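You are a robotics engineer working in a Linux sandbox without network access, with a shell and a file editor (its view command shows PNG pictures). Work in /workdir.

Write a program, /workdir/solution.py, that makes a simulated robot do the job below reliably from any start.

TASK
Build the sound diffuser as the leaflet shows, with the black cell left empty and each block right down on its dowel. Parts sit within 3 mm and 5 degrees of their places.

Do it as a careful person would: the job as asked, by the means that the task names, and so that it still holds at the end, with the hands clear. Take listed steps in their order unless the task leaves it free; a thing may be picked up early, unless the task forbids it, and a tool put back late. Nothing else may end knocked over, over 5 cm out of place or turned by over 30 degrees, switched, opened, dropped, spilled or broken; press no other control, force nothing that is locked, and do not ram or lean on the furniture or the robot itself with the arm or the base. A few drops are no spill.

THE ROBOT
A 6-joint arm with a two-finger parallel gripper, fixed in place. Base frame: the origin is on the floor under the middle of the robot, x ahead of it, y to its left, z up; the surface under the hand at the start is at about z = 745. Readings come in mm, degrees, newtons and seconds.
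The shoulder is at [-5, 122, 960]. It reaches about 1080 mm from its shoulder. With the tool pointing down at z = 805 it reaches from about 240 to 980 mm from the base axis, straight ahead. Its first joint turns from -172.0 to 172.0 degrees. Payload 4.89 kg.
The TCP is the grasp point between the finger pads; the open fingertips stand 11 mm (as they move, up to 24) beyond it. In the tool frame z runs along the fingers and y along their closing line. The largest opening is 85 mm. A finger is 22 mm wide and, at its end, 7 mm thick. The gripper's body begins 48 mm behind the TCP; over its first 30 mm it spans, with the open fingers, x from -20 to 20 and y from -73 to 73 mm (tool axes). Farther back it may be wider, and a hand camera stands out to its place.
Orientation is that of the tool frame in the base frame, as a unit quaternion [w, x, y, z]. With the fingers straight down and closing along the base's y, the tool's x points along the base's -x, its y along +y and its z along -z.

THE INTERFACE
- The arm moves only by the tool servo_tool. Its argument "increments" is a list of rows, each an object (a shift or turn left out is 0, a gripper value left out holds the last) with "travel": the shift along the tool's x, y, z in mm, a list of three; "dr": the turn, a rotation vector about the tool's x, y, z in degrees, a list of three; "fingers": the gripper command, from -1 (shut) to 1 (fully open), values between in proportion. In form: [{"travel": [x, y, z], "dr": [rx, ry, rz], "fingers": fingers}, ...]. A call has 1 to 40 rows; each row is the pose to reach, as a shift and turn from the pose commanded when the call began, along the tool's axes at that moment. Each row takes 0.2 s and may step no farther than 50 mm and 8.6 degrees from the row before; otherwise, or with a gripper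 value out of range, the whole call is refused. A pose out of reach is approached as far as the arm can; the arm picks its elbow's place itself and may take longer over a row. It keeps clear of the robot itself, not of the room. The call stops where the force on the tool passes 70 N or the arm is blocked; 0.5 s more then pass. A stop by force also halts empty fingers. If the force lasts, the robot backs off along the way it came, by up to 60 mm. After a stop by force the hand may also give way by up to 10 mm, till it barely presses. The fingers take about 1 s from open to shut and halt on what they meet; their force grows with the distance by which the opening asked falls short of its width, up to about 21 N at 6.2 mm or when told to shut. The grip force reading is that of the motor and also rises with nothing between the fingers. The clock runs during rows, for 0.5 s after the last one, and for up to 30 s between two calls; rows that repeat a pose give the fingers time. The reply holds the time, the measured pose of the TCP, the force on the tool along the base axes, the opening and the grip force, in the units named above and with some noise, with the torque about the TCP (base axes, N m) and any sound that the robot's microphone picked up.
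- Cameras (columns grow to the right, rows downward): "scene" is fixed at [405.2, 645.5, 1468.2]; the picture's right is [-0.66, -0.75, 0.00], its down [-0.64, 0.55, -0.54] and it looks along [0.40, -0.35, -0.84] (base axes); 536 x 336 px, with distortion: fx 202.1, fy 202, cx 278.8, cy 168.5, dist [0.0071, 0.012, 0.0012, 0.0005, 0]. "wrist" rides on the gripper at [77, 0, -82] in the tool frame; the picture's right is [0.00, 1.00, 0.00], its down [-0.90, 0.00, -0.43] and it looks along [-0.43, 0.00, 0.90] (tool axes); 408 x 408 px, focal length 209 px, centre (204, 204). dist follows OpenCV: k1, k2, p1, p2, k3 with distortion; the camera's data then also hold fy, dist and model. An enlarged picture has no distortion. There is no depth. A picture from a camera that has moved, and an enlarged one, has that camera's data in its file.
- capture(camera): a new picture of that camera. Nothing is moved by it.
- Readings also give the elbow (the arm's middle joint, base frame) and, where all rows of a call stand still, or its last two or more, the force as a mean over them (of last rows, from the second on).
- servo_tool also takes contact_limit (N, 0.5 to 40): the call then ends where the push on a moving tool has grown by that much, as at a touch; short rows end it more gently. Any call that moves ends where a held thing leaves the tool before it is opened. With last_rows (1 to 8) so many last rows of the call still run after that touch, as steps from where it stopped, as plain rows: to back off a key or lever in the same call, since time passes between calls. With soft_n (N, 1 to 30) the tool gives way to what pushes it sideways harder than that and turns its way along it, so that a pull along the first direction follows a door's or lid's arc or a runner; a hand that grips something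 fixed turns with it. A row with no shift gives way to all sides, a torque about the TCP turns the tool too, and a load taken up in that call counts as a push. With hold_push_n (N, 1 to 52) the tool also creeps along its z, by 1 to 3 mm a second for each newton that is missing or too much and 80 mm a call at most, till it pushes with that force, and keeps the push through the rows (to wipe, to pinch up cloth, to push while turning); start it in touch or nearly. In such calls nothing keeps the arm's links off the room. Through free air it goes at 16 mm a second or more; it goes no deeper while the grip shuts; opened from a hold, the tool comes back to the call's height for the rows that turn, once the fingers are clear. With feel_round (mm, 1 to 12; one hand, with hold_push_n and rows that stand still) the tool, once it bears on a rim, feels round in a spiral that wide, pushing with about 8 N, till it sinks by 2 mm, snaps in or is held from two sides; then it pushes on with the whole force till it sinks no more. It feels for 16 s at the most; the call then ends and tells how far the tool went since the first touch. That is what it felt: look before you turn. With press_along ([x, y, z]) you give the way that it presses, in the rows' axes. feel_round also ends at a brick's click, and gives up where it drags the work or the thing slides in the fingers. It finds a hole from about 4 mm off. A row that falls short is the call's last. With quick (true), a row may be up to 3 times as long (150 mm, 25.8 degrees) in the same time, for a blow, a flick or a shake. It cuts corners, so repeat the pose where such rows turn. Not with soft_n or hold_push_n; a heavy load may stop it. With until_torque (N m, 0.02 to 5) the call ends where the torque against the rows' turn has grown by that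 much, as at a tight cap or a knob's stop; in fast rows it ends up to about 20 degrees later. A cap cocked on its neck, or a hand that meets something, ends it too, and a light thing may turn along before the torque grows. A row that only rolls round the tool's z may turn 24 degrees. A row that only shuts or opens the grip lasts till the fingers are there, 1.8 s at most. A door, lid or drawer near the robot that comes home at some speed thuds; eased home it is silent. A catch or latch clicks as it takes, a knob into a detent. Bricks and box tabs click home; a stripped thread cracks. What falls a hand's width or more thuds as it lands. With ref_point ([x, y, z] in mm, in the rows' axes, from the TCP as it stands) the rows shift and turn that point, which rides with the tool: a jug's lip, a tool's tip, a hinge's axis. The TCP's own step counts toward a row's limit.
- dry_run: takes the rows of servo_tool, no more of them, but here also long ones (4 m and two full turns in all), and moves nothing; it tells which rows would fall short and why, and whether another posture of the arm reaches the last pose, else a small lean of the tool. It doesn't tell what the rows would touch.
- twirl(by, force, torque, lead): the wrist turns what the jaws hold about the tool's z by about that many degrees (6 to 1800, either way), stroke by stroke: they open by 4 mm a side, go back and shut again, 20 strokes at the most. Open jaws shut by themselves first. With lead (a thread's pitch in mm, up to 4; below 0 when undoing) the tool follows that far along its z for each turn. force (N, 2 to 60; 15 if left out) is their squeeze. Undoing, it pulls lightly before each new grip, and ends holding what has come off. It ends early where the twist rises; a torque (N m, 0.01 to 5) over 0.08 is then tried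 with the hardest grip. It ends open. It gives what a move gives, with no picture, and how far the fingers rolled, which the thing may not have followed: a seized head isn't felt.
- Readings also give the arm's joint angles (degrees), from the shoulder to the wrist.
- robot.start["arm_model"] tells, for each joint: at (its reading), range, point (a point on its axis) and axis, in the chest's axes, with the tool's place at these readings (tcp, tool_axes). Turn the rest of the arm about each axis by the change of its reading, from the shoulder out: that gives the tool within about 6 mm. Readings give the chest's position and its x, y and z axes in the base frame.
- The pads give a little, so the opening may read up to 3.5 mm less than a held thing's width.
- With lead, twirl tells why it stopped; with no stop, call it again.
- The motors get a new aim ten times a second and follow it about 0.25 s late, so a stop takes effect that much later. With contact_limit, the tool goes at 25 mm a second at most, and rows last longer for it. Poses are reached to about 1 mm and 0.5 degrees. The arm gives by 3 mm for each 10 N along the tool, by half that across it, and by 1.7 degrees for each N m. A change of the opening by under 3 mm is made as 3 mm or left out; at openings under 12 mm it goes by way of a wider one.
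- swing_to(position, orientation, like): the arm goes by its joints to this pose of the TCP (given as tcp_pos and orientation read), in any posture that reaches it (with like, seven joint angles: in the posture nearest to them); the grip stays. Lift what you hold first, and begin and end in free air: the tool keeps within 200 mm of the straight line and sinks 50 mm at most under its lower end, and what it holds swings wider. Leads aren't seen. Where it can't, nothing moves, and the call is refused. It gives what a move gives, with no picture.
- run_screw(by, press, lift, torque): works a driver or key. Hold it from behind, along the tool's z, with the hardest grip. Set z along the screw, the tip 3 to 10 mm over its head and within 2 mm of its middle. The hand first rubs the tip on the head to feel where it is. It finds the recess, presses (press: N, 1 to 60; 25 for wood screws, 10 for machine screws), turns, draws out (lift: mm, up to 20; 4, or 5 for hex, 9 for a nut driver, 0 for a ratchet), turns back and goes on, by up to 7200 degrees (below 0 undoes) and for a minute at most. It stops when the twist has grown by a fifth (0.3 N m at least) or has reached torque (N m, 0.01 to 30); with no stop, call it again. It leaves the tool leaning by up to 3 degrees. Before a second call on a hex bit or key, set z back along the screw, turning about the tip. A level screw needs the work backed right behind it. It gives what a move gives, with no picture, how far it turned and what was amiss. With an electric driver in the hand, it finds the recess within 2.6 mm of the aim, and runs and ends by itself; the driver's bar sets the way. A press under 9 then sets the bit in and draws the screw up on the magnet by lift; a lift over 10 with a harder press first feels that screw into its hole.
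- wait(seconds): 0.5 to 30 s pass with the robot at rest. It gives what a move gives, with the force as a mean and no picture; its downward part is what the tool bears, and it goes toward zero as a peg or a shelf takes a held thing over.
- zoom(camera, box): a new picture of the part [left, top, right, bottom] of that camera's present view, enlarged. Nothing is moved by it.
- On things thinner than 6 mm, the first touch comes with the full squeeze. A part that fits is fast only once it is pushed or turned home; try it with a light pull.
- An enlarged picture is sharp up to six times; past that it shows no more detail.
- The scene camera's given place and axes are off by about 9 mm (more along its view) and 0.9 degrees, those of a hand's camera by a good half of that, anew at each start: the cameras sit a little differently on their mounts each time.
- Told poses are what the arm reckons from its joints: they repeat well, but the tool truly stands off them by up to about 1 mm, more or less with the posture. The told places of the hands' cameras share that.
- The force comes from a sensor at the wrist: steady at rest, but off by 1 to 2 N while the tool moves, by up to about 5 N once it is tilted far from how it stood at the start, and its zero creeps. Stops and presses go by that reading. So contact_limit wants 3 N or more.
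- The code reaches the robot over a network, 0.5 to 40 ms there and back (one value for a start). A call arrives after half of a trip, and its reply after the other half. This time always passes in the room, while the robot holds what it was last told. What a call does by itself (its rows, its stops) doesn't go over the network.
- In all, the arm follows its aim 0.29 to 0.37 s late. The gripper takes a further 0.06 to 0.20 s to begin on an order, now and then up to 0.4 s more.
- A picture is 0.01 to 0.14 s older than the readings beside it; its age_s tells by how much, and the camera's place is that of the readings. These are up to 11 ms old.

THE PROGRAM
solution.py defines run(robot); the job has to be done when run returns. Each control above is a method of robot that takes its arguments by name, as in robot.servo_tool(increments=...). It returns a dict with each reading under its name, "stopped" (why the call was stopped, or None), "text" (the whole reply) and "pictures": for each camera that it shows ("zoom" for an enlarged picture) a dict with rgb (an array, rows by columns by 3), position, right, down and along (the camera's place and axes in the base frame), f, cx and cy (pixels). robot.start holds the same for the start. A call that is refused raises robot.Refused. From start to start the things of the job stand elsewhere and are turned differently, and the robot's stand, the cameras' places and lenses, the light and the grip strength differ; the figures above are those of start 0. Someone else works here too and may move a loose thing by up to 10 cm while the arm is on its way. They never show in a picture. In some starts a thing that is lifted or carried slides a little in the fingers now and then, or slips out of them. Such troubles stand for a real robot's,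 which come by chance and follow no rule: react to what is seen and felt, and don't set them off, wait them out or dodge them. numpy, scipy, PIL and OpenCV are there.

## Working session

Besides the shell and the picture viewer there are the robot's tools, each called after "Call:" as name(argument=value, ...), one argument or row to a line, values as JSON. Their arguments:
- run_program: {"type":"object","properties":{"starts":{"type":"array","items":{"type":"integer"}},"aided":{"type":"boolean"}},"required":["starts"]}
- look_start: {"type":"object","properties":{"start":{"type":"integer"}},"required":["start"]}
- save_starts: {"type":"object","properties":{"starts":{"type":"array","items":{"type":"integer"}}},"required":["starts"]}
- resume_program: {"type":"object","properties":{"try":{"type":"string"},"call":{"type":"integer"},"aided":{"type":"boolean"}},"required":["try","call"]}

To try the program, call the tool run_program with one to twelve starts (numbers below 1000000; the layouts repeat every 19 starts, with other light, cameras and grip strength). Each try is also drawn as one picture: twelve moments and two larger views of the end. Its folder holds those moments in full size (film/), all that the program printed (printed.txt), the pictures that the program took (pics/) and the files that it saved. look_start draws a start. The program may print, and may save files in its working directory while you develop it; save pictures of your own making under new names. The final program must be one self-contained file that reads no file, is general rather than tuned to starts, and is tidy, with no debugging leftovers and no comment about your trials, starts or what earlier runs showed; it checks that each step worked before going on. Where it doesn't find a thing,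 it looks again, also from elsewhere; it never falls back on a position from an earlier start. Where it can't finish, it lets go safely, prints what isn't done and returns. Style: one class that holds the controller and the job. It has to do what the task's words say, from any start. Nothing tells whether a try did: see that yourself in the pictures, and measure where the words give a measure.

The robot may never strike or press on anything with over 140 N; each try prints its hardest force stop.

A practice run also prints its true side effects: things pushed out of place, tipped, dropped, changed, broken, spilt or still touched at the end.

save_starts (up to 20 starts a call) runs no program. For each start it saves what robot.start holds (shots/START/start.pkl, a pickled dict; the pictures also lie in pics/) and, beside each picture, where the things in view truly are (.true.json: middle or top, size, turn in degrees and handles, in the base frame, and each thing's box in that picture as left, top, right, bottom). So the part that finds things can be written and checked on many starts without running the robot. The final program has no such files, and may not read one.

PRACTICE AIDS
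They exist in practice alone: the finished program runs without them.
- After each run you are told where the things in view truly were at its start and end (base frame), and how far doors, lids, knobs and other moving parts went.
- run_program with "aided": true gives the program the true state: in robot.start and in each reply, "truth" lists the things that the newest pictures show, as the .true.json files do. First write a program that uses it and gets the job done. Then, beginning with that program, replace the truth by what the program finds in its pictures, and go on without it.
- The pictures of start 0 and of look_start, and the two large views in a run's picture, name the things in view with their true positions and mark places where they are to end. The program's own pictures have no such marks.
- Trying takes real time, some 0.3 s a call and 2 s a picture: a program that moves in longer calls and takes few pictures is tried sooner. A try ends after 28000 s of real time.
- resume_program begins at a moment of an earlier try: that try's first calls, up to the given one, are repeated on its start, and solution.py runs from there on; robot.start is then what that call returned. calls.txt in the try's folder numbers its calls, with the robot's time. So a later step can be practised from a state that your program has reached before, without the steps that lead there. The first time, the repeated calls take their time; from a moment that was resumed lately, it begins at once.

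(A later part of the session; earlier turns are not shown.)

```bash
cd /workdir; sed -n 420,900p main.py
```

```text
            return joined([])
        sides = (self.card_left - margin, CARD_RIGHT + margin)
        return joined([boxes(self.leaflet, (*sides, 0, 170, 0, 8)),
                       boxes(self.card(), (*sides, 0, CARD_HEIGHT + 2 * margin, -12, margin)),
                       boxes(self.leaflet, (sides[0] + 100, sides[1] - 100, 120, 170, 0, 200))])

    def unseen_boxes(self):
        """The space beyond the surveyed table to either side, unless the robot stands there."""
        if self.leaflet is None:
            return joined([])
        frame = shifted(self.leaflet, (self.board - self.leaflet)[:3, 3])
        robot = transform(np.linalg.inv(frame), self.arm.base)[0]
        return joined(boxes(frame, (side * SURVEYED, side * 2 * SURVEYED, -300, 400, 0, TALLEST))
                      for side in (-1, 1) if side * robot < SURVEYED - 200)

    def obstacles(self, but=()):
        if self.board is None:
            return joined([])
        return joined([self.board_boxes(), self.placed_boxes(), self.loose_boxes(but),
                       self.leaflet_boxes(3.0), self.unseen_boxes()])

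    def seat(self, cell, kind):
        """The pose of a block that is right down in the cell."""
        x, y = (np.array(cell) - 1.5) * PITCH
        return self.board @ pose((x, y, PLATE_TOP + LENGTHS[kind] / 2))

    def moving_boxes(self, tool, opening, load):
        parts = [hand_boxes(tool, opening)]
        if load is not None:
            parts.append(block_box(load.kind, tool @ load.grip))
        return joined(parts)

    def clearance(self, path, opening, obstacles, load=None, least_bend=18.0):
        """The room that the arm, the hand and its load have along the poses."""
        parts, room, last = [], np.inf, None
        for tool in path:
            joints = self.posture(tool, least_bend)
            if joints is None or (last and abs(joints.roll - last.roll) > 90):
                return -np.inf
            last, arm = joints, self.arm_boxes(tool, joints)
            parts += [arm, self.moving_boxes(tool, opening, load)]
            room = min(room, lowest(hand_boxes(tool, opening)) - self.table, lowest(arm) - self.table - 12)
        return min(room, gap(joined(parts), obstacles))

    def route(self, goal, opening):
        """A way to the goal: up, across above everything that is loose, and down."""
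        obstacles = self.obstacles()
        ends = (self.aim, goal)
        rooms = [self.clearance([end], opening, obstacles, self.held, 5.0) for end in ends]
        if rooms[1] < 0.5:
            return None
        step = 32.0 if self.held is None else 26.0
        if np.linalg.norm(difference(goal, self.aim) * (1, 1, 0, 1, 1, 1)) < 25:
            direct = self.leg(self.aim, goal, step)
            if self.clearance(direct, opening, obstacles, self.held, 10.0) >= min(*rooms, 4) - 0.5:
                return direct
        ceiling = self.table + (CEILING if self.leaflet is not None else TALLEST)
        floors = [end[2, 3] + max(0, ceiling - lowest(self.moving_boxes(end, opening, self.held)))
                  for end in ends]
        for wanted in (20.0, 6.0):
            for extra in (0, 20, 50, 100, 160, 230, 300):
                tops = [self.within_reach(shifted(end, UP * (max(floor, min(floors) + extra) - end[2, 3])))
                        for end, floor in zip(ends, floors)]
                if tops[0] is None or tops[1] is None:
                    continue
                for detour in self.detours(*tops):
                    corners = [self.aim, tops[0], *detour, tops[1], goal]
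                    legs = [self.leg(a, b, step) if np.linalg.norm(difference(b, a)) > 0.5 else []
                            for a, b in zip(corners, corners[1:])]
                    needs = ([min(rooms[0], 4) - 0.5] + [min(wanted, *rooms) - 0.5] * (len(legs) - 2)
                             + [min(rooms[1], 4) - 0.5])
                    if all(not leg or self.clearance(leg, opening, obstacles, self.held, 10.0) >= need
                           for leg, need in zip(legs, needs)):
                        return sum(legs, []) or [goal]
        return None

    def detours(self, start, goal):
        """Ways across: straight, with the hand upright, round the robot, or bowed out from the leaflet."""
        yield []
        corners = [self.within_reach(tool_pose(end[:3, 3], self.posture(end).heading)) for end in (start, goal)]
        if corners[0] is not None and corners[1] is not None:
            yield corners
        middle = self.leg(start, goal, 10.0, False)
        middle = middle[len(middle) // 2]
        outward = (middle[:3, 3] - self.arm.base) * (1, 1, 0)
        ways = [unit(outward)] if np.linalg.norm(outward) < 600 else []
        if self.leaflet is not None:
            ways.append(-self.leaflet[:3, 1])
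        for way in ways:
            corner = self.within_reach(shifted(middle, 110 * way))
            if corner is not None:
                yield [corner]

    def travel(self, goal, opening=None):
        """Goes to the goal, changing to the opening on the way. Tells whether it got there."""
        path = self.route(goal, max(opening or 0, self.opening))
        if path is None or not self.servo(path + [goal] * 2, opening):
            return False
        return np.linalg.norm(difference(goal, self.tool)) < 4

    # ---------------------------------------------------------------- pictures

    @staticmethod
    def told_pose(picture):
        axes = np.array([picture['right'], picture['down'], picture['along']]).T
        return pose(picture['position'], Rotation.from_matrix(axes).as_rotvec(degrees=True))

    def develop(self, picture, on_hand=True):
        """A view: the picture with its camera, and how much each pixel is of each block's colour."""
        rgb = np.asarray(picture['rgb'], np.float32)
        lens = np.array([[picture['f'], 0, picture['cx'] - 0.5],
                         [0, picture.get('fy', picture['f']), picture['cy'] - 0.5], [0, 0, 1]])
        if picture.get('dist') is not None:
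            rgb = cv2.undistort(rgb, lens, np.array(picture['dist'], float))
        smooth = cv2.GaussianBlur(rgb, (0, 0), 0.9)
        logs = np.log(smooth + 4)
        tint = self.tint if on_hand and self.tint is not None else self.grey_of(smooth[::3, ::3])
        logs = logs - tint.astype(np.float32)
        red, yellow, light = logs[..., 0] - logs[..., 1], logs[..., 1] - logs[..., 2], logs.mean(2)
        chroma = np.hypot(red, yellow)
        neutral = ramp(chroma, 0.13, 0.07)
        bright = light[(neutral > 0.5) & (light > np.log(70))]
        level = float(np.median(bright) if len(bright) > 500 else np.log(130))
        tinted = (1 - neutral) * ramp(smooth.max(2), 14, 24)
        teal = tinted * ramp(-red, 0.12, 0.22) * ramp(abs(yellow - 0.2), 0.45, 0.3)
        warm = tinted * ramp(red, -0.2, -0.1) * ramp(yellow, 0.0, 0.05)
        vivid = ramp(yellow + 0.6 * red + 0.35 * np.maximum(light - 4.4, 0), 0.77, 0.87)
        vivid = cv2.dilate(vivid * warm, np.ones((3, 3)))
        reddish = ramp(red - 0.67 * yellow, 0.01, 0.05)
        cream = np.maximum(warm * (1 - vivid) * (1 - reddish) * ramp(light, 3.2, 3.5),
                           ramp(smooth[..., 1], 238, 248))
        brownish = np.maximum(warm, ramp(smooth.max(2), 30, 18))
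        told, tool = self.told_pose(picture), self.tool
        return SimpleNamespace(
            told=told, on_hand=on_hand, lens=lens, tool=tool, rgb=cv2.GaussianBlur(rgb, (0, 0), 0.6),
            fingers=finger_boxes(tool, self.opening) if on_hand else joined([]),
            red=red, yellow=yellow, light=light, neutral=neutral, lines={},
            dark=ramp(light - level, -0.35, -0.65) * ramp(chroma, 0.45, 0.3),
            colours=[cream, teal, warm * (1 - vivid) * reddish, warm * vivid], akin=[warm, teal, brownish, warm])

    @staticmethod
    def grey_of(pixels):
        """The colour cast, as the tint of the commonest near-grey among the pixels."""
        pixels = pixels.reshape(-1, 3)
        logs = np.log(pixels[(pixels.min(1) > 50) & (pixels.max(1) < 235)] + 4)
        tints = logs - logs.mean(1, keepdims=True)
        tint = np.zeros(3)
        for radius in (0.25, 0.15, 0.08, 0.05):
            near = tints[np.linalg.norm(tints - tint, axis=1) < radius]
            if len(near):
                tint = np.median(near, axis=0)
        return tint

    def look(self, at=None, radius=None):
        """A picture from the hand, enlarged round a point if one is given."""
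        if at is None:
            return self.develop(self.robot.capture(camera='wrist')['pictures']['wrist'])
        plain = self.robot.start['pictures']['wrist']
        size = plain['rgb'].shape[0]
        x, y, depth = transform(np.linalg.inv(self.tool @ self.mount @ self.mount_error), at)
        half = float(np.clip(plain['f'] * radius / depth, size / 12, size / 2 - 1))
        u, v = np.clip(np.array([x, y]) * plain['f'] / depth + size / 2, half, size - half).tolist()
        reply = self.robot.zoom(camera='wrist', box=[u - half, v - half, u + half, v + half])
        return self.develop(reply['pictures']['zoom'])

    def camera(self, view):
        return view.told @ self.mount_error if view.on_hand else view.told

    def project(self, view, points):
        """The points' pixels and depths."""
        camera = self.camera(view)
        seen = (points - camera[:3, 3]) @ camera[:3, :3] @ view.lens.T
        depth = np.maximum(seen[..., 2], 1.0)
        return seen[..., :2] / depth[..., None], depth

    def visible(self, view, points, screens):
        pixels, depth = self.project(view, points)
        inside = (depth > 20) & (pixels > 3).all(1) & (pixels < np.array(view.red.shape[::-1]) - 4).all(1)
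        eye = self.camera(view)[:3, 3]
        return inside & (hits(eye, points - eye, joined([view.fingers, screens])) > 1)

    def flatten(self, view, image, height, corner, step, count):
        """The image as it falls on a level plane, on a square grid that begins at the corner."""
        camera = self.camera(view)
        plane = np.c_[(step, 0, 0), (0, step, 0), np.r_[corner, height] - camera[:3, 3]]
        mapping = view.lens @ camera[:3, :3].T @ plane
        flat = cv2.warpPerspective(image, mapping, (count, count),
                                   flags=cv2.INTER_LINEAR | cv2.WARP_INVERSE_MAP)
        index = np.arange(count)
        return flat * (mapping[2, 0] * index + mapping[2, 1] * index[:, None] + mapping[2, 2] > 20)

    def trace(self, view, image, edges, reach):
        """Finds each edge point in the picture, across its edge and within reach of where it should be.

        A plain image has to fall off toward the edge's outside; in colour any step will do.
        """
        points, along, outward = edges
        pixels, depth = self.project(view, points)
        normals = unit(self.project(view, points + along)[0] - pixels)[:, ::-1] * (1, -1)
        normals *= np.sign(((self.project(view, points + outward)[0] - pixels) * normals).sum(1))[:, None]
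        span = max(2.0, reach * view.lens[0, 0] / np.median(depth))
        offsets = np.arange(-np.ceil(2 * span) - 2, np.ceil(2 * span) + 3) / 2
        profile = sample(image, pixels[:, None] + normals[:, None] * offsets[:, None])
        slope = (profile[:, :-4] + profile[:, 1:-3] - profile[:, 3:-1] - profile[:, 4:]) / 3
        offsets = offsets[2:-2]
        slope, least = (np.linalg.norm(slope, axis=2), 3.0) if image.ndim == 3 else (slope, 0.05)
        peaks = (slope[:, 1:-1] >= slope[:, :-2]) & (slope[:, 1:-1] > slope[:, 2:])
        best = (slope[:, 1:-1] * peaks * np.exp(-0.5 * (offsets[1:-1] / span) ** 2)).argmax(1)
        rows = np.arange(len(best))
        before, peak, after = (slope[rows, best + k] for k in range(3))
        found = peaks[rows, best] & (peak > least)
        offset = offsets[best + 1] + 0.25 * (after - before) / np.maximum(2 * peak - before - after, 1e-6)
        return np.where(found, offset, 0.0), normals, found

    def fit(self, views, frame, outline, spread, stages, calibrate=False):
        """Moves a thing's pose until its edges lie on those in the views.

        outline(view, frame) gives the edges in sight. spread is how far the pose may be off, along and
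        about its own axes. A stage is a reach and the function that picks the view's image for it.
        Returns the pose and the share of the edge points that agree with it.
        """
        firm = 1 / np.r_[spread, (8, 8, 8, 1.5, 1.5, 1.5) if calibrate else [1e-6] * 6] ** 2
        total, share = np.zeros(12), 0.0
        for reach, image_of in stages:
            rows, misses, count = [], [], 0
            for view in views:
                edges = outline(view, frame)
                if len(edges[0]) < 4:
                    continue
                offsets, normals, found = self.trace(view, image_of(view), edges, reach)
                camera, points = self.camera(view), edges[0]
                seen = (points - camera[:3, 3]) @ camera[:3, :3]
                pull = np.c_[normals, -(normals * seen[:, :2]).sum(1) / seen[:, 2]]
                pull *= view.lens[0, 0] / seen[:, 2:]
                own = pull @ camera[:3, :3].T @ frame[:3, :3]
                lever = (points - frame[:3, 3]) @ frame[:3, :3]
                rows.append(np.c_[own, np.radians(np.cross(lever, own)),
                                  -pull, -np.radians(np.cross(seen, pull))][found])
                misses.append(offsets[found])
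                count += len(found)
            if not count:
                return frame, 0.0
            rows, misses = np.concatenate(rows), np.concatenate(misses)
            step, left = np.zeros(12), misses
            for _ in range(5):
                scale = max(0.5, 1.5 * np.median(abs(left))) if len(left) else 1.0
                weights = 1 / (1 + (left / scale) ** 2)
                step = np.linalg.solve((rows.T * weights) @ rows + np.diag(firm),
                                       (rows.T * weights) @ misses - firm * total)
                left = misses - rows @ step
            total += step
            frame = frame @ pose(step[:3], step[3:6])
            if calibrate:
                self.mount_error = self.mount_error @ pose(step[6:9], step[9:])
            share = (abs(left) < 1.0).sum() / count
        return frame, share

    def in_sight(self, view, frame, edges, screens):
        """Those of a thing's edge points that the view shows, in the base frame."""
        points, along, outward = (np.concatenate(part) for part in zip(*edges))
        points = transform(frame, points)
        keep = self.visible(view, points, screens)
        return points[keep], along[keep] @ frame[:3, :3].T, outward[keep] @ frame[:3, :3].T

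    @staticmethod
    def edge(middle, along, outward, length, count):
        points = middle + np.linspace(-length / 2, length / 2, count)[:, None] * along
        return points, np.tile(along, (count, 1)), np.tile(outward, (count, 1))

    def vantage(self, target, height, turn=0.0, lean=0.0):
        """A tool pose, so high over the table, that has the target in the clear part of the picture."""
        tool = tool_pose((0, 0, self.table + height), bearing(target - self.arm.base) + turn, lean)
        camera = tool @ self.mount
        ray = camera[:3, :3] @ (0, -0.17, 1)
        hit = camera[:3, 3] + ray * (target[2] - camera[2, 3]) / ray[2]
        return self.within_reach(shifted(tool, target - hit))

    def visit(self, target, height, turn=0.0, lean=0.0):
        goal = self.vantage(target, height, turn, lean)
        return goal is not None and self.travel(goal, WIDE)

    def views_of(self, target, radius, rounds):
        """Enlarged views of the target from those of the turns, leans and heights that can be reached."""
        now = self.posture(self.aim, 0)
        return [self.look(target, radius) for turn, lean, height in rounds[::-1 if now and now.roll < 0 else 1]
                if any(self.visit(target, height, turn, lean * share) for share in (1, 0))]

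    # ---------------------------------------------------------------- the board

    def spot_board(self, view, filling):
        """The likeliest pose of the board, a square of that filling in a dark rim, and how well it matches."""
        step, corner, count = 5.0, np.array([-1250.0, -1250.0]), 500
        filled, dark = (self.flatten(view, image, self.table + 20, corner, step, count).astype(np.float32)
                        for image in (filling, view.dark))
        x, y = np.meshgrid(*[np.arange(-32, 33) * step] * 2)
        best = (0.0, None)
        for yaw in range(0, 90, 5):
            cos, sin = np.cos(np.radians(yaw)), np.sin(np.radians(yaw))
            ring = np.maximum(abs(x * cos + y * sin), abs(y * cos - x * sin))
            inner, rim, outer = (np.float32(mask / mask.sum()) for mask in (
                ring < RIM_INNER - 8, (ring > RIM_INNER) & (ring < RIM_OUTER),
                (ring > RIM_OUTER + 10) & (ring < RIM_OUTER + 25)))
            score = (np.maximum(cv2.filter2D(filled, -1, inner - outer), 0)
                     * np.maximum(cv2.filter2D(dark, -1, rim - outer), 0))
            row, column = np.unravel_index(score.argmax(), score.shape)
            if score[row, column] > best[0]:
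                middle = np.r_[corner + step * np.array([column, row]), self.table]
                best = (float(score[row, column]), pose(middle, (0, 0, yaw)))
        return best

    def board_outline(self, view, frame):
        """The edges between the board's black parts and what is lighter beside them."""
        eye = transform(np.linalg.inv(frame), self.camera(view)[:3, 3])
        edges = []
        for out in np.array([(1.0, 0, 0), (0, 1, 0), (-1, 0, 0), (0, -1, 0)]):
            along = np.cross(UP, out)
            inner = PLATE_TOP if eye @ out < RIM_INNER else RIM_TOP
            outer = RIM_TOP if eye @ out < RIM_OUTER else PLATE_TOP
            edges.append(self.edge(out * RIM_INNER + UP * inner, along, out, 150, 30))
            edges.append(self.edge(out * RIM_OUTER + UP * outer, along, -out, 175, 30))
        if self.black_cell is not None:
            middle = np.r_[(np.array(self.black_cell) - 1.5) * PITCH, PLATE_TOP]
            edges = [[part[abs(edge[0] - middle)[:, :2].max(1) > 24] for part in edge] for edge in edges]
            for out in np.array([(1.0, 0, 0), (0, 1, 0), (-1, 0, 0), (0, -1, 0)]):
                if middle @ out < PITCH:
                    edges.append(self.edge(middle + out * WIDTH / 2, np.cross(UP, out), -out, 30, 8))
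        screens = [self.placed_boxes(), self.loose_boxes(), self.leaflet_boxes()]
        if self.held:
            screens.append(block_box(self.held.kind, view.tool @ self.held.grip))
        return self.in_sight(view, frame, edges, joined(screens))

    def fit_board(self, views, frame, spread, reaches, calibrate=False):
        stages = [(reach, lambda view: view.rgb.mean(2) / 60) for reach in reaches]
        return self.fit(views, frame, self.board_outline, spread, stages, calibrate)

    def find_board(self):
        """Finds the board in the first pictures, or by looking round, and looks at it from above."""
        pictures = self.robot.start['pictures']
        views = [self.develop(pictures[name], name == 'wrist') for name in ('scene', 'wrist')]
        guesses = sorted((self.spot_board(view, view.colours[0]) for view in views), key=lambda guess: -guess[0])
        targets = [frame[:3, 3] for score, frame in guesses if score > 0.08]
        here = bearing(self.tool[:3, 3] - self.arm.base)
        for turn in sorted(range(-70, 90, 35), key=lambda turn: abs(turn - here)):
            targets.append(transform(pose(turn=(0, 0, turn)), (720, 0, self.table)))
        for target in targets:
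            for _ in range(2):
                if not self.visit(target, 370):
                    break
                view = self.look()
                self.mount = np.linalg.inv(self.tool) @ view.told
                score, frame = self.spot_board(view, view.colours[0])
                if score < 0.08:
                    break
                frame, share = self.fit_board([view], frame, (9, 9, 15, 1e-3, 1e-3, 5), (12, 8, 5, 3))
                target = frame[:3, 3]
                if score > 0.3 and share > 0.6 and self.find_black_cell(view, frame):
                    self.board = shifted(frame, UP * (self.table - frame[2, 3]))
                    around = np.array([(x, y, 0) for x in range(-200, 201, 8) for y in range(-200, 201, 8)])
                    around = transform(frame, around)
                    around = around[self.visible(view, around, self.board_boxes())]
                    self.tint = self.grey_of(sample(view.rgb, self.project(view, around)[0]))
                    return True
        return False

    def find_black_cell(self, view, frame):
        patch = np.array([(x, y, PLATE_TOP) for x in (-10, 10) for y in (-10, 10)])
        points = transform(frame, [patch + np.r_[(np.array(cell) - 1.5) * PITCH, 0] for cell in CELLS])
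        if not self.visible(view, points.reshape(-1, 3), joined([])).all():
            return False
        light = sample(view.light, self.project(view, points)[0]).mean(1)
        darkest, second = np.argsort(light)[:2]
        if light[second] - light[darkest] < 0.5:
            return False
        self.black_cell = CELLS[darkest]
        return True

    def calibrate(self):
        """Finds how the camera truly sits on the hand, and the board's place, from views all round."""
        middle = self.board[:3, 3] + UP * PLATE_TOP
        rounds = [(-135, 0, 215), (-90, -18, 240), (-45, 18, 200), (0, -22, 210), (0, 22, 180),
                  (45, 0, 300), (90, 15, 200), (135, -12, 215)]
        views = []
        for extra in (0, 70):
            views += self.views_of(middle, 150, [(turn, lean, height + extra) for turn, lean, height in rounds])
            if len(views) < 4:
                continue
            frame, share = self.fit_board(views, self.board, (15, 15, 15, 1e-3, 1e-3, 5),
                                          (14, 10, 7, 4, 2, 1.5, 1), calibrate=True)
            if share > 0.7:
                self.board, self.table = frame, frame[2, 3]
                return True
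            self.mount_error = np.eye(4)
        return False

    def check_board(self, views, spread):
        """Measures the board anew, if it is about where it was. Tells whether it is."""
        frame, share = self.fit_board(views, self.board, (spread, spread, 0.05, 1e-3, 1e-3, 0.6 * spread),
                                      (3 + 2 * spread, 2 + spread, 2, 1))
        if share > 0.5:
            self.board = frame
        return share > 0.5

    def regain_board(self):
        """Finds the board again after it has been pushed aside."""
        before = self.board
        for turn in (0, 90, -90):
            if not self.visit(before[:3, 3], 370, turn):
                continue
            view = self.look()
            score, frame = self.spot_board(view, 1 - view.neutral)
            if score > 0.03 and np.linalg.norm((frame - before)[:3, 3]) < 160:
                self.board = min(frame @ QUARTERS, key=lambda turned: np.linalg.norm(difference(turned, before)))
                if self.check_board([view], 6.0):
                    return True
                self.board = before
        return False

    # ---------------------------------------------------------------- the leaflet

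    def spot_map(self, view):
        """Finds the leaflet's map, a dark-framed grid of colours. Returns its corners and its cells."""
        best = None
        blue = view.rgb[..., 2]
        for level in (60, 80, 100, 125, 150, 180):
            for contour in cv2.findContours(np.uint8(blue < level), cv2.RETR_LIST, cv2.CHAIN_APPROX_NONE)[0]:
                area = cv2.contourArea(contour)
                if area < 300:
                    continue
                hull = cv2.convexHull(contour)
                corners = cv2.approxPolyDP(hull, 0.04 * cv2.arcLength(hull, True), True)
                if len(corners) != 4 or not 0.85 < area / cv2.contourArea(corners) < 1.25:
                    continue
                corners = self.sharpen(contour[:, 0].astype(np.float32), corners[:, 0].astype(float))
                reading = None if corners is None else self.read_map(view, corners)
                if reading and (best is None or reading.doubt < best.doubt):
                    best = reading
        return best

    @staticmethod
    def sharpen(contour, corners):
        """A contour's four corners, clockwise, as the crossings of its straight sides."""
        if cv2.contourArea(corners.astype(np.float32), oriented=True) < 0:
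            corners = corners[::-1]
        lines = []
        for start, end in zip(corners, np.roll(corners, -1, 0)):
            length = np.linalg.norm(end - start)
            along = unit(end - start)
            across = np.array([along[1], -along[0]])
            near = (abs((contour - (start + end) / 2) @ along) < 0.4 * length) & (
                abs((contour - start) @ across) < 2 + 0.06 * length)
            if near.sum() < 4:
                return None
            dx, dy, x, y = cv2.fitLine(contour[near], cv2.DIST_HUBER, 0, 0.01, 0.01).ravel()
            x, y = np.array([x, y]) + 0.5 * across
            lines.append((dy, -dx, dx * y - dy * x))
        crossings = np.cross(np.roll(lines, 1, 0), lines)
        return crossings[:, :2] / crossings[:, 2:] if abs(crossings[:, 2]).min() > 0.1 else None

    def read_map(self, view, corners):
        rim = 4 * RIM_OUTER / (2 * PITCH) / 2
        square = np.float32([(-rim, -rim), (rim, -rim), (rim, rim), (-rim, rim)])
        mapping = cv2.getPerspectiveTransform(square, np.float32(corners))
        patch = np.array(list(itertools.product((-0.2, 0, 0.2), repeat=2)))
        spots = np.array([patch + (column - 1.5, row - 1.5) for row, column in CELLS])
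        pixels = cv2.perspectiveTransform(spots, mapping)
        shades = np.stack([sample(image, pixels) for image in (view.red, view.yellow, view.light)], 2)
        red, yellow, light = np.median(shades, axis=1).T
        kinds = np.where(yellow > 0.42, 3, 2)
        kinds[red < 0.13 + 0.45 * yellow] = 0
        kinds[red < -0.15] = 1
        black = (np.hypot(red, yellow) < 0.16) & (light < np.median(light) - 0.2)
        kinds[black] = BLACK
        doubt = float(shades.std(1).mean())
        if black.sum() != 1 or len(set(kinds)) < 4 or doubt > 0.04:
            return None
        reading = SimpleNamespace(view=view, corners=corners, kinds=kinds.reshape(4, 4))
        miss = self.leaflet_pose(reading)[1]
        reading.doubt = doubt + miss / 200
        return reading if miss < 6 else None

    def leaflet_pose(self, reading):
```

```bash
cd /workdir; sed -n 900,1380p main.py
```

```text
    def leaflet_pose(self, reading):
        """Where the leaflet stands, from its map's corners, and by how much they miss their places."""
        camera = self.camera(reading.view)
        rays = np.c_[reading.corners, np.ones(4)] @ np.linalg.inv(reading.view.lens).T @ camera[:3, :3].T
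        square = np.array([(-1, 1), (1, 1), (1, -1), (-1, -1)]) * MAP_SIZE / 2 + (0, MAP_HEIGHT)
        model = transform(pose(turn=(90 - CARD_LEAN, 0, 0)), np.c_[square, np.zeros(4)])
        options = []
        for first in range(4):
            turned = np.roll(rays, first, 0)
            ends = camera[:3, 3] + turned * ((self.table + model[:, 2] - camera[2, 3]) / turned[:, 2])[:, None]
            seen, known = ((points - points.mean(0)) @ (1, 1j, 0) for points in (ends, model))
            frame = pose(turn=(0, 0, np.angle((seen * known.conj()).sum(), deg=True)))
            frame[:3, 3] = ends.mean(0) - transform(frame, model.mean(0))
            options.append((frame, float(np.linalg.norm(transform(frame, model) - ends, axis=1).mean())))
        return min(options, key=lambda option: option[1])

    def pattern_of(self, reading):
        """The map's cells, turned so that its black cell is the board's."""
        for quarter in range(4):
            kinds = np.rot90(reading.kinds, quarter)
            if kinds[self.black_cell] == BLACK:
                return {cell: int(kinds[cell]) for cell in CELLS if cell != self.black_cell}
        return None

    def find_leaflet(self):
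        """Looks round from above the board until two pictures give the same map. Returns the later."""
        patterns = []
        for height, lean, ahead in ((370, 12, 110), (400, 0, 150), (360, 25, 220)):
            for turn in (0, 60, 130, -60, -130):
                way = transform(pose(turn=(0, 0, bearing(self.board[:3, 3] - self.arm.base) + turn)),
                                (ahead, 0, 0))
                target = self.board[:3, 3] + way
                turn += bearing(self.board[:3, 3] - self.arm.base) - bearing(target - self.arm.base)
                if not self.visit(target, height, turn, lean):
                    continue
                reading = self.spot_map(self.look())
                if reading is None:
                    continue
                patterns.append(self.pattern_of(reading))
                card = self.leaflet_pose(reading)[0] @ pose(turn=(90 - CARD_LEAN, 0, 0))
                reading = self.spot_map(self.look(transform(card, (0, MAP_HEIGHT, 0)), 130))
                if reading is None:
                    continue
                pattern = self.pattern_of(reading)
                if pattern is not None and pattern in patterns:
                    self.pattern, self.leaflet = pattern, self.leaflet_pose(reading)[0]
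                    return reading
                patterns.append(pattern)
        return None

    def measure_card(self, views):
        """Finds the card's left edge, where its white ends."""
        across = np.arange(CARD_LEFT - 20, CARD_LEFT + 60)
        points = transform(self.card(), [[(x, y, 0) for x in across] for y in range(20, 131, 10)])
        edges = []
        for view in views:
            seen = self.visible(view, points.reshape(-1, 3), self.loose_boxes()).reshape(points.shape[:2])
            sight = unit(self.camera(view)[:3, 3] - points[0, 0]) @ self.card()[:3, 2]
            if seen.all(1).sum() >= 4 and sight > 0.3:
                profile = np.median(sample(view.light, self.project(view, points[seen.all(1)])[0]), axis=0)
                rise = np.convolve(profile, np.repeat((0.2, -0.2), 5), 'valid')
                if rise.max() > 0.15:
                    edges.append(across[rise.argmax()] + 4.5)
        if edges:
            self.card_left = min(edges) - 1

    # ---------------------------------------------------------------- seeing blocks

    def cover(self, view, but=(), but_cell=None):
        """For every second pixel, the depth of the nearest known thing and the colours it may have."""
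        size = np.array(view.light.shape) // 2
        cover = SimpleNamespace(view=view, depth=np.full(size, np.inf), colours=np.zeros((*size, 4), bool))
        self.paint(cover, joined([view.fingers, self.leaflet_boxes(2.0)]), range(4))
        self.paint(cover, self.board_boxes(), [0])
        for cell, kind in self.placed.items():
            if cell != but_cell:
                self.paint(cover, block_box(kind, self.seat(cell, kind)), [kind])
        for block in self.loose:
            if not any(block is other for other in but):
                self.paint(cover, block_box(block.kind, block.pose), [block.kind])
        return cover

    def paint(self, cover, solid, kinds):
        view = cover.view
        camera = self.camera(view)
        to_way = np.linalg.inv(view.lens).T @ camera[:3, :3].T
        signs = np.array(list(itertools.product((-1, 1), repeat=3)))
        for frame, size in zip(*solid):
            pixels = self.project(view, transform(frame, signs * (size[:3] + 1.5)))[0]
            low, high = np.clip([pixels.min(0) / 2, pixels.max(0) / 2 + 2], 0, cover.depth.shape[::-1]).astype(int)
            part = np.s_[low[1]:high[1], low[0]:high[0]]
            rows, columns = 2 * np.mgrid[part] + 0.5
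            ways = np.stack([columns, rows, np.ones_like(rows)], 2).reshape(-1, 3) @ to_way
            depth = hits(camera[:3, 3], ways, (frame[None], size[None]), 1.5).reshape(rows.shape)
            cover.colours[part][depth < cover.depth[part] - 5] = False
            cover.colours[part][np.isfinite(depth) & (depth < cover.depth[part] + 5)] |= np.isin(range(4), kinds)
            cover.depth[part] = np.minimum(cover.depth[part], depth)

    @staticmethod
    def lines(view, blur):
        """For each of eight directions, how near each pixel is to an edge that runs that way, up to 255."""
        if not view.lines:
            image, steps, peaks = np.sqrt(view.rgb + 10), [], []
            x, y = np.meshgrid(*[np.arange(-8, 9)] * 2)
            for angle in np.arange(8) * np.pi / 8:
                along, across = x * np.cos(angle) + y * np.sin(angle), y * np.cos(angle) - x * np.sin(angle)
                kernel = across * np.exp(-along ** 2 / 18 - across ** 2 / 1.6)
                step = np.linalg.norm(cv2.filter2D(image, -1, kernel / kernel[kernel > 0].sum()), axis=2)
                short, long = (np.uint8((abs(along) < 0.6) & (abs(across) < reach)) for reach in (1.5, 4.6))
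                peaks.append(step >= cv2.dilate(step, short))
                steps.append(cv2.morphologyEx(step, cv2.MORPH_TOPHAT, long))
            strongest = np.max(steps, axis=0) + 1e-6
            grain = np.median(strongest)
            view.lines[0] = [np.uint8(255 * peak * ramp(step, 1.6 * grain + 0.03, 3.2 * grain + 0.08)
                                      * ramp(step / strongest, 0.55, 0.8)) for peak, step in zip(peaks, steps)]
        if blur not in view.lines:
            view.lines[blur] = np.array([
                cv2.convertScaleAbs(cv2.GaussianBlur(np.float32(image), (0, 0), blur), alpha=2.9 * blur)
                for image in view.lines[0]])
        return view.lines[blur]

    def rate(self, cover, frames, kind, slack):
        """How well a view bears out a block at each of the poses, give or take the slack.

        seen is the share of the block in sight. Of that, colour is the share that has the block's
        colour and edges the share of its edges that show; spill is where the colour runs on outside.
        """
        view, half = cover.view, half_size(kind)
        camera = self.camera(view)
        axes = camera[:3, :3].T @ frames[:, :3, :3]
        middle = (frames[:, :3, 3] - camera[:3, 3]) @ camera[:3, :3]
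        eye = -(middle[:, None] @ axes)[:, 0]
        facing = np.maximum(abs(eye) - half, 0) / np.linalg.norm(eye, axis=1, keepdims=True)
        corner = (axes * (np.sign(eye) * half)[:, None]).transpose(0, 2, 1)
        scale = view.lens[0, 0] / max(40.0, np.median(middle[:, 2]))
        limit = np.array(view.light.shape[::-1]) - 2

        def project(probes):
            points = (middle[:, None] + probes.reshape(-1, 3) @ corner) @ view.lens.T
            depth = np.maximum(points[..., 2], 1)
            return points[..., :2] / depth[..., None], depth

        def probe(pixels, depth):
            held = np.clip(pixels, 1, limit)
            u, v = np.rint(held[..., 0]).astype(int), np.rint(held[..., 1]).astype(int)
            shown = (held[..., 0] == pixels[..., 0]) & (held[..., 1] == pixels[..., 1])
            shown &= depth < cover.depth[v // 2, u // 2] + 6
            colour = view.colours[kind][v, u]
            fresh = colour * ~cover.colours[v // 2, u // 2, kind]
            return u, v, shown, np.maximum(colour, 0.55 * view.akin[kind][v, u]), fresh

        def shares(weights, shown, *values):
            weights = weights / (weights.sum(1, keepdims=True) + 1e-9) * shown
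            seen = weights.sum(1)
            return [seen] + [(weights * value).sum(1) / (seen + 1e-9) for value in values]

        _, _, shown, colour, fresh = probe(*project(FACE_PROBES))
        seen, colour, fresh = shares(np.repeat(facing / half, 9, axis=1), shown, colour, fresh)
        pixels, depth = project(EDGE_PROBES)
        along = np.repeat(pixels[:, 3::4] - pixels[:, ::4], 4, axis=1)
        length = np.hypot(along[..., 0], along[..., 1]) + 1e-9
        faces = np.repeat((facing > 0) @ (EDGE_PROBES[:, 0].T == 1).astype(int), 4, axis=1)
        u, v, shown, _, _ = probe(pixels, depth)
        way = np.rint(np.arctan2(along[..., 1], along[..., 0]) * 8 / np.pi).astype(int) % 8
        lines = self.lines(view, 1.5 ** round(np.log(max(1.0, slack * scale)) / np.log(1.5)))
        traced, edges = shares(length * np.array([0, 1, 0.5])[faces], shown, lines[way, v, u] / 255)
        normal = along[..., ::-1] * (1, -1) / length[..., None]
        outward = np.sign(np.einsum('npi,npi->np', normal, pixels - pixels.mean(1, keepdims=True)))
        _, _, shown, _, beyond = probe(pixels + normal * outward[..., None] * (3 + (1 + slack) * scale), depth)
        rounded, spill = shares(length * (faces == 1), shown, beyond)
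        score = seen * (fresh - 2 * (1 - colour)) - rounded * spill + 2 * traced * (edges - 0.3)
        return SimpleNamespace(score=score, seen=seen, colour=colour, edges=edges, spill=spill)

    def climb(self, covers, frames, kind, spread, keep=1):
        """The best pose near any of the given ones, by ever smaller changes of about the spread."""
        reach, shrink = max(spread[:3]), 1.0
        while True:
            slack = max(0.7, 0.6 * reach * shrink)
            batches = np.array_split(frames.reshape(-1, 4, 4), 1 + frames.size // (16 * 1500))
            scores = np.concatenate([sum(self.rate(cover, batch, kind, slack).score for cover in covers)
                                     for batch in batches])
            if frames.ndim == 4:
                scores = scores.reshape(frames.shape[:2])
                frames, scores = frames[np.arange(len(frames)), scores.argmax(1)], scores.max(1)
            frames = frames[np.argsort(-scores)[:keep]]
            if reach * shrink < 0.5:
                return frames[0]
            steps = self.dice.normal(size=(len(frames), 12 * np.count_nonzero(spread), 6)) * spread * shrink
            steps[:, 0] = 0
            changes = poses(*np.hsplit(steps.reshape(-1, 6), 2)).reshape(*steps.shape[:2], 4, 4)
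            frames, keep, shrink = frames[:, None] @ changes, (keep + 1) // 2, 0.7 * shrink

    def block_outline(self, view, frame, kind, screens):
        """A block's edges in sight: its silhouette and those between two faces."""
        half = half_size(kind) - 0.15
        eye = transform(np.linalg.inv(frame), self.camera(view)[:3, 3])
        axes, edges = np.eye(3), []
        for i, j, k in ((0, 1, 2), (1, 2, 0), (2, 0, 1)):
            for a, b in itertools.product((-1, 1), repeat=2):
                middle = a * half[i] * axes[i] + b * half[j] * axes[j]
                sight = unit(eye - middle)
                facing = (a * sight[i], b * sight[j])
                if facing[0] * facing[1] < 0 or min(facing) > 0.2:
                    edges.append(self.edge(middle, axes[k], a * axes[i] + b * axes[j],
                                           2 * half[k] - 8, int(half[k] / 2)))
        return self.in_sight(view, frame, edges, screens)

    def locate(self, covers, frames, kind, spread, screens, keep=1):
        """The block that best explains the views, starting from the poses, and how well it does."""
        frame = self.climb(covers, frames, kind, np.where(np.array(spread) > 0.5, spread, 0.0), keep)
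        frame, _ = self.fit([cover.view for cover in covers], frame,
                            lambda view, at: self.block_outline(view, at, kind, screens),
                            np.maximum(spread, 1e-3), [(reach, lambda view: view.rgb) for reach in (1.5, 1)])
        ratings = [vars(self.rate(cover, frame[None], kind, 1.0)) for cover in covers]
        seen = np.array([rating['seen'][0] for rating in ratings]) + 1e-9
        match = SimpleNamespace(**{name: float(seen @ [rating[name][0] for rating in ratings] / seen.sum())
                                   for name in ratings[0]})
        match.pose = frame
        match.good = match.colour > 0.8 and match.edges - match.spill / 2 > 0.6 and match.spill < 0.33
        return match

    def spot_standing(self, view, kind):
        """Places on the table where both the foot and the top of a block show its colour."""
        step, count = 3.0, 400
        corner = self.board[:2, 3] - step * count / 2
        radius = np.hypot(*np.meshgrid(*[np.arange(-12, 13) * step] * 2))
        disc, ring = (np.float32(mask / mask.sum()) for mask in (radius < 20, (radius > 28) & (radius < 36)))
        flats = [self.flatten(view, view.colours[kind], self.table + height, corner, step, count)
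                 .astype(np.float32) for height in (0, LENGTHS[kind])]
        filled = np.minimum(*(cv2.filter2D(flat, -1, disc) for flat in flats))
        score = filled - 0.6 * cv2.filter2D(np.minimum(*flats), -1, ring)
        rows, columns = np.nonzero((score >= cv2.dilate(score, np.ones((9, 9)))) & (score > 0.45))
        order = np.argsort(-score[rows, columns])[:20]
        points = np.c_[corner + step * np.c_[columns, rows][order],
                       np.full(len(order), self.table + LENGTHS[kind] / 2)]
        return points[abs(transform(np.linalg.inv(self.board), points)[:, :2]).max(1, initial=0) > RIM_OUTER + 12]

    def blur_of(self, view, frame):
        """The length on the table that a pixel spans at a pose."""
        way = self.camera(view)[:3, 3] - frame[:3, 3]
        return way @ way / max(way[2], 1.0) / view.lens[0, 0]

    def laid_flat(self, kind, frame):
        """The pose with a face right on the table, if it is nearly so, and which of its axes is upright."""
        upright = abs(frame[2, :3]) > np.cos(np.radians(3))
        if upright.any():
            drop = self.table + half_size(kind) @ upright - frame[2, 3]
            tilt = np.cross(frame[:3, :3] @ (upright * frame[2, :3]), UP)
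            if abs(drop) < 2.5:
                return nudged(frame, np.r_[UP * drop, np.degrees(tilt)]), upright
        return frame, None

    def forget(self, block):
        self.loose = [other for other in self.loose if other is not block]

    def see_blocks(self, view):
        """Brings the list of loose blocks up to date with what the view shows."""
        eye = self.camera(view)[:2, 3]
        for block in sorted(self.loose, key=lambda block: np.linalg.norm(block.pose[:2, 3] - eye)):
            self.review(view, block)
        cover = self.cover(view)
        guesses = [(point, kind) for kind in range(len(LENGTHS)) for point in self.spot_standing(view, kind)]
        for point, kind in sorted(guesses, key=lambda guess: np.linalg.norm(guess[0][:2] - eye)):
            frames, known = pose(point) @ YAWS, self.obstacles()
            first = self.rate(cover, frames, kind, 3.0)
            if self.blur_of(view, frames[0]) > MOST_BLUR or first.seen.max() < 0.5 or first.score.max() < 0.1:
                continue
            match = self.locate([cover], frames, kind, (4, 4, 0, 0, 0, 7), known, 4)
            box = block_box(kind, match.pose)
            if match.good and match.seen > 0.6 and gap(box, known) > -7:
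                doubt = self.blur_of(view, match.pose) / match.seen ** 2 / match.edges ** 4
                self.loose.append(loose_block(kind, match.pose, doubt, view.told))
                self.find_hole([view], self.loose[-1])
                self.paint(cover, box, [kind])
        view.lines.clear()

    def review(self, view, block):
        """Measures a known block anew, or forgets it if the view shows that it isn't there."""
        cover = self.cover(view, [block])
        blur = self.blur_of(view, block.pose)
        if blur > MOST_BLUR or self.rate(cover, block.pose[None], block.kind, 2.0).seen[0] < 0.45:
            return
        frame, upright = self.laid_flat(block.kind, block.pose)
        frames, spread = frame[None], (0.5, 0.5, 0.5, 1, 1, 1)
        if upright is not None:
            frames = frame @ poses(np.zeros((9, 3)), np.arange(-40, 41, 10)[:, None] * upright)
            spread = np.r_[4 * ~upright, 7 * upright]
        match = self.locate([cover], frames, block.kind, spread, self.obstacles([block]), 4)
        if match.colour * match.edges > 0.45 and match.spill < 0.4 and match.seen > 0.3:
            doubt = blur / match.seen ** 2 / match.edges ** 4
            if doubt < 1.3 * block.doubt or np.linalg.norm((match.pose - block.pose)[:3, 3]) > 3 + doubt:
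                block.pose, block.doubt, block.seen_from = match.pose, doubt, view.told
                self.find_hole([view], block)
        elif match.seen > 0.6 and (match.colour < 0.5 or blur / match.seen ** 4 < block.doubt):
            self.forget(block)

    def find_hole(self, views, block):
        """Turns a block's pose end for end if its hole is at the other end. Tells whether the views tell."""
        x, y = np.meshgrid(*[np.arange(-16.0, 17)] * 2)
        radius = np.hypot(x, y)
        screens, votes = self.obstacles([block]), 0.0
        for view, end in itertools.product(views, (-1, 1)):
            face = transform(block.pose, np.stack([x, y, np.full_like(x, end * LENGTHS[block.kind] / 2)], 2))
            way = self.camera(view)[:3, 3] - face[16, 16]
            sharpness = end * way @ block.pose[:3, 2] * view.lens[0, 0] / (way @ way)
            if sharpness < 0.3 or not self.visible(view, face[6::10, 6::10].reshape(-1, 3), screens).all():
                continue
            light = sample(view.light, self.project(view, face)[0])
            spots = (cv2.GaussianBlur(light, (0, 0), 1.2) - cv2.GaussianBlur(light, (0, 0), 3.0)) ** 2
            middle, ring = np.sqrt([spots[radius < 5.5].mean(), spots[abs(radius - 10.5) < 1.5].mean()])
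            if middle > 0.02 + 1.8 * ring:
                votes += 2 * end * sharpness
            elif sharpness > 0.6 and middle < 0.04:
                votes -= end * sharpness
        if votes > 0:
            block.pose = block.pose @ pose(turn=(180, 0, 0))
        return votes != 0

    def inspect_end(self, block):
        """Looks as squarely as it can at an end of a fallen block, to tell which end has the hole."""
        screens, options = self.obstacles([block]), []
        for end, aside, lean, height in itertools.product((-1, 1), (0, -40, 40), (35, 18, 0), (140, 200)):
            normal = end * block.pose[:3, 2]
            face = block.pose[:3, 3] + normal * LENGTHS[block.kind] / 2
            goal = self.vantage(face, height, bearing(-normal) + aside - bearing(face - self.arm.base), lean)
            if goal is None:
                continue
            eye = (goal @ self.mount)[:3, 3]
            facing, afar = unit(eye - face) @ normal, np.linalg.norm((eye - self.board[:3, 3])[:2])
            if facing > 0.3 and afar < 480 and hits(eye, (face - eye)[None], screens, 10.0)[0] > 1:
                options.append((facing - afar / 1500, face, goal))
        for _, face, goal in sorted(options, key=lambda option: -option[0])[:12]:
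            if self.travel(goal, WIDE) and self.find_hole([self.look(face, 80)], block):
                return

    def likely_places(self, covers, kind, around):
        """Points in the air where every view shows a kind's colour, and how likely a block is at each."""
        level = np.arange(-240, 241, 8.0)
        points = np.stack(np.meshgrid(around[0] + level, around[1] + level,
                                      self.table + np.arange(18, 135, 9.0)), 3).reshape(-1, 3)
        least, lump, count = np.ones(len(points)), np.zeros(len(points)), np.zeros(len(points))
        for cover in covers:
            view = cover.view
            pixels, depth = self.project(view, points)
            colour = cv2.resize(np.float32(view.colours[kind]), cover.depth.shape[::-1], interpolation=cv2.INTER_AREA)
            fresh = colour * ~cover.colours[..., kind]
            scale = view.lens[0, 0] / np.median(depth) / 2
            inner, outer = ((int(size * scale) | 1,) * 2 for size in (16, 130))
            held = np.clip(pixels // 2, 0, np.array(colour.shape[::-1]) - 1)
            u, v = held.astype(int).T
            shown = (held == pixels // 2).all(1) & (depth < cover.depth[v, u] + 15)
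            least = np.where(shown, np.minimum(least, cv2.blur(colour, inner)[v, u]), least)
            lump += shown * (cv2.blur(fresh, inner) - 1.5 * cv2.blur(fresh, outer))[v, u]
            count += shown
        keep = (count >= 2) & (least > 0.6)
        points, weights = points[keep], np.maximum(lump / len(covers), 0)[keep] ** 3
        weights += 0.01 * (abs(transform(np.linalg.inv(self.board), points)[:, :2]).max(1, initial=0) < RIM_OUTER)
        for frame, size in zip(*joined([self.solid_boxes(), self.loose_boxes()])):
            weights[(abs(transform(np.linalg.inv(frame), points)) < size[:3] + 11).all(1)] = 0
        return points, weights

    def find_fallen(self, views, kind, around):
        """Looks in the views for an unknown block of a kind, however it lies. Returns its pose, or None."""
        covers = [self.cover(view) for view in views]
        points, weights = self.likely_places(covers, kind, around)
        known, solid = self.obstacles(), joined([self.solid_boxes(), self.loose_boxes()])
        level = poses(np.zeros((3, 3)), 90 * np.eye(3))
        count, best = 4000, None
        for attempt in range(9 if weights.sum() > 0.05 else 0):
            frames = poses(np.zeros((3 * count, 3)), self.dice.uniform(0, 180, (3 * count, 1)) * UP)
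            frames[:count] = frames[:count] @ level[self.dice.integers(3, size=count)]
            frames[count:, :3, :3] = Rotation.from_quat(self.dice.normal(size=(2 * count, 4))).as_matrix()
            frames[:, :3, 3] = (self.dice.choice(points, len(frames), p=weights / weights.sum())
                                + self.dice.uniform(-4, 4, (len(frames), 3)))
            if best is not None:
                frames[:3] = best.pose @ level
            match = self.locate(covers, frames, kind, (5, 5, 5, 10, 10, 10), known, 64)
            box = block_box(kind, match.pose)
            support = min(gap(box, solid), lowest(box) - self.table)
            if match.good and match.seen > 0.3 and match.edges > 0.68 and -5 < support < 19:
                best = match if best is None or match.score > best.score else best
            else:
                weights[np.linalg.norm(points - match.pose[:3, 3], axis=1) < 25] *= 0.4
            if best is not None and attempt >= 2:
                return best.pose
        return None

    def missing(self):
        """The kinds of the blocks that the map calls for and that are neither set nor known."""
        wanted = Counter(self.pattern.values()) - Counter(self.placed.values())
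        return sorted((wanted - Counter(block.kind for block in self.loose)).elements())

    def beside_board(self, x, y):
        """A point on the table, so far to the board's right and toward the leaflet."""
        return self.board[:3, 3] + self.leaflet[:3, :3] @ (x, y, 0)

    def survey(self):
        """Looks over the table round the board until no block is missing."""
        places = [(-230, 0, 340, 0), (0, -120, 340, 0), (230, 0, 340, 0), (330, -170, 330, 0),
                  (-330, -170, 330, 0), (-200, 100, 350, 50), (200, 100, 350, -50), (0, -260, 330, 0),
                  (-450, 30, 370, 0), (450, 30, 370, 0), (0, 60, 300, 90)]
        views = []
        for x, y, height, turn in places:
            if (len(views) < 3 or self.missing()) and self.visit(self.beside_board(x, y), height, turn):
                views.append(self.look())
                self.see_blocks(views[-1])
                self.note_spots(views[-1])
        self.measure_card(views)
        for view in views:
            if self.missing():
                self.see_blocks(view)

    def note_spots(self, view):
        """Notes places near the board where the view shows bare table."""
        patch = np.array([(x, y, 0) for x in range(-45, 46, 15) for y in range(-45, 46, 15)])
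        screens = self.obstacles()
        for x, y in itertools.product(range(-360, 361, 40), repeat=2):
            spot = transform(self.board, (x, y, 0))
            if any(np.linalg.norm(spot - known) < 20 for known in self.spots):
                continue
            pixels = self.project(view, spot + patch)[0]
            if (sample(view.neutral, pixels).min() > 0.5 and np.ptp(sample(view.light, pixels)) < 0.45
                    and self.visible(view, spot + patch, screens).all()):
                self.spots.append(spot)

    # ---------------------------------------------------------------- when something has changed

    def look_round(self, point, height):
        """Looks at a place from several sides and takes note of all that is there."""
        point = np.r_[point[:2], self.table + 20]
        views = self.views_of(point, 240, [(-110, -15, height), (-20, 25, height - 30),
                                           (20, -10, height), (110, -15, height)])
        near_board = np.linalg.norm(point - self.board[:3, 3]) < 260
        if len(views) < 2 or (near_board and not self.check_board(views, 3.0) and not self.regain_board()):
            return
        for view in views:
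            self.see_blocks(view)
        self.find_missing(views, point)
        if near_board and not self.missing():
            for cell in list(self.placed):
                self.check_set(views, cell)
        for view in views:
            self.note_spots(view)

    def find_missing(self, views, point):
        """Finds what it can of the missing blocks. One that is right down in an open cell counts as set."""
        for kind in self.missing():
            frame = self.find_fallen(views, kind, point)
            if frame is None:
                continue
            block = loose_block(kind, frame, 0.5)
            self.loose.append(block)
            if not self.find_hole(views, block):
                self.inspect_end(block)
            for cell in self.open_cells(kind):
                if is_at(block.pose, self.seat(cell, kind)):
                    self.forget(block)
                    self.placed[cell] = kind

    def check_set(self, views, cell):
        """No longer counts a block as set if it has spun on its dowel or is gone."""
        kind = self.placed[cell]
        seat = self.seat(cell, kind)
        spun = block_box(kind, seat @ pose(turn=(0, 0, 12)))
        free = gap(spun, joined([self.placed_boxes(cell), self.rim_boxes()])) >= 0
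        frames, spin = (seat @ YAWS, 7) if free else (seat[None], 0.5)
        match = self.locate([self.cover(view, but_cell=cell) for view in views], frames, kind,
                            (1, 1, 0.5, 0, 0, spin), self.solid_boxes(cell), 4)
        if free and match.good and not is_at(match.pose, seat):
            del self.placed[cell]
            self.loose.append(loose_block(kind, match.pose, 0.5))
        elif match.seen > 0.35 and match.colour * match.edges < 0.35:
            del self.placed[cell]
            self.amiss = seat[:3, 3]

    def search(self):
        """Looks where something went amiss, and farther afield while a block is missing."""
        near, self.amiss = self.amiss, None
        self.back_off()
        self.look_round(near, 240)
        places = [self.beside_board(x, y) for x in (-380, -190, 0, 190, 380) for y in (-210, 0)]
```

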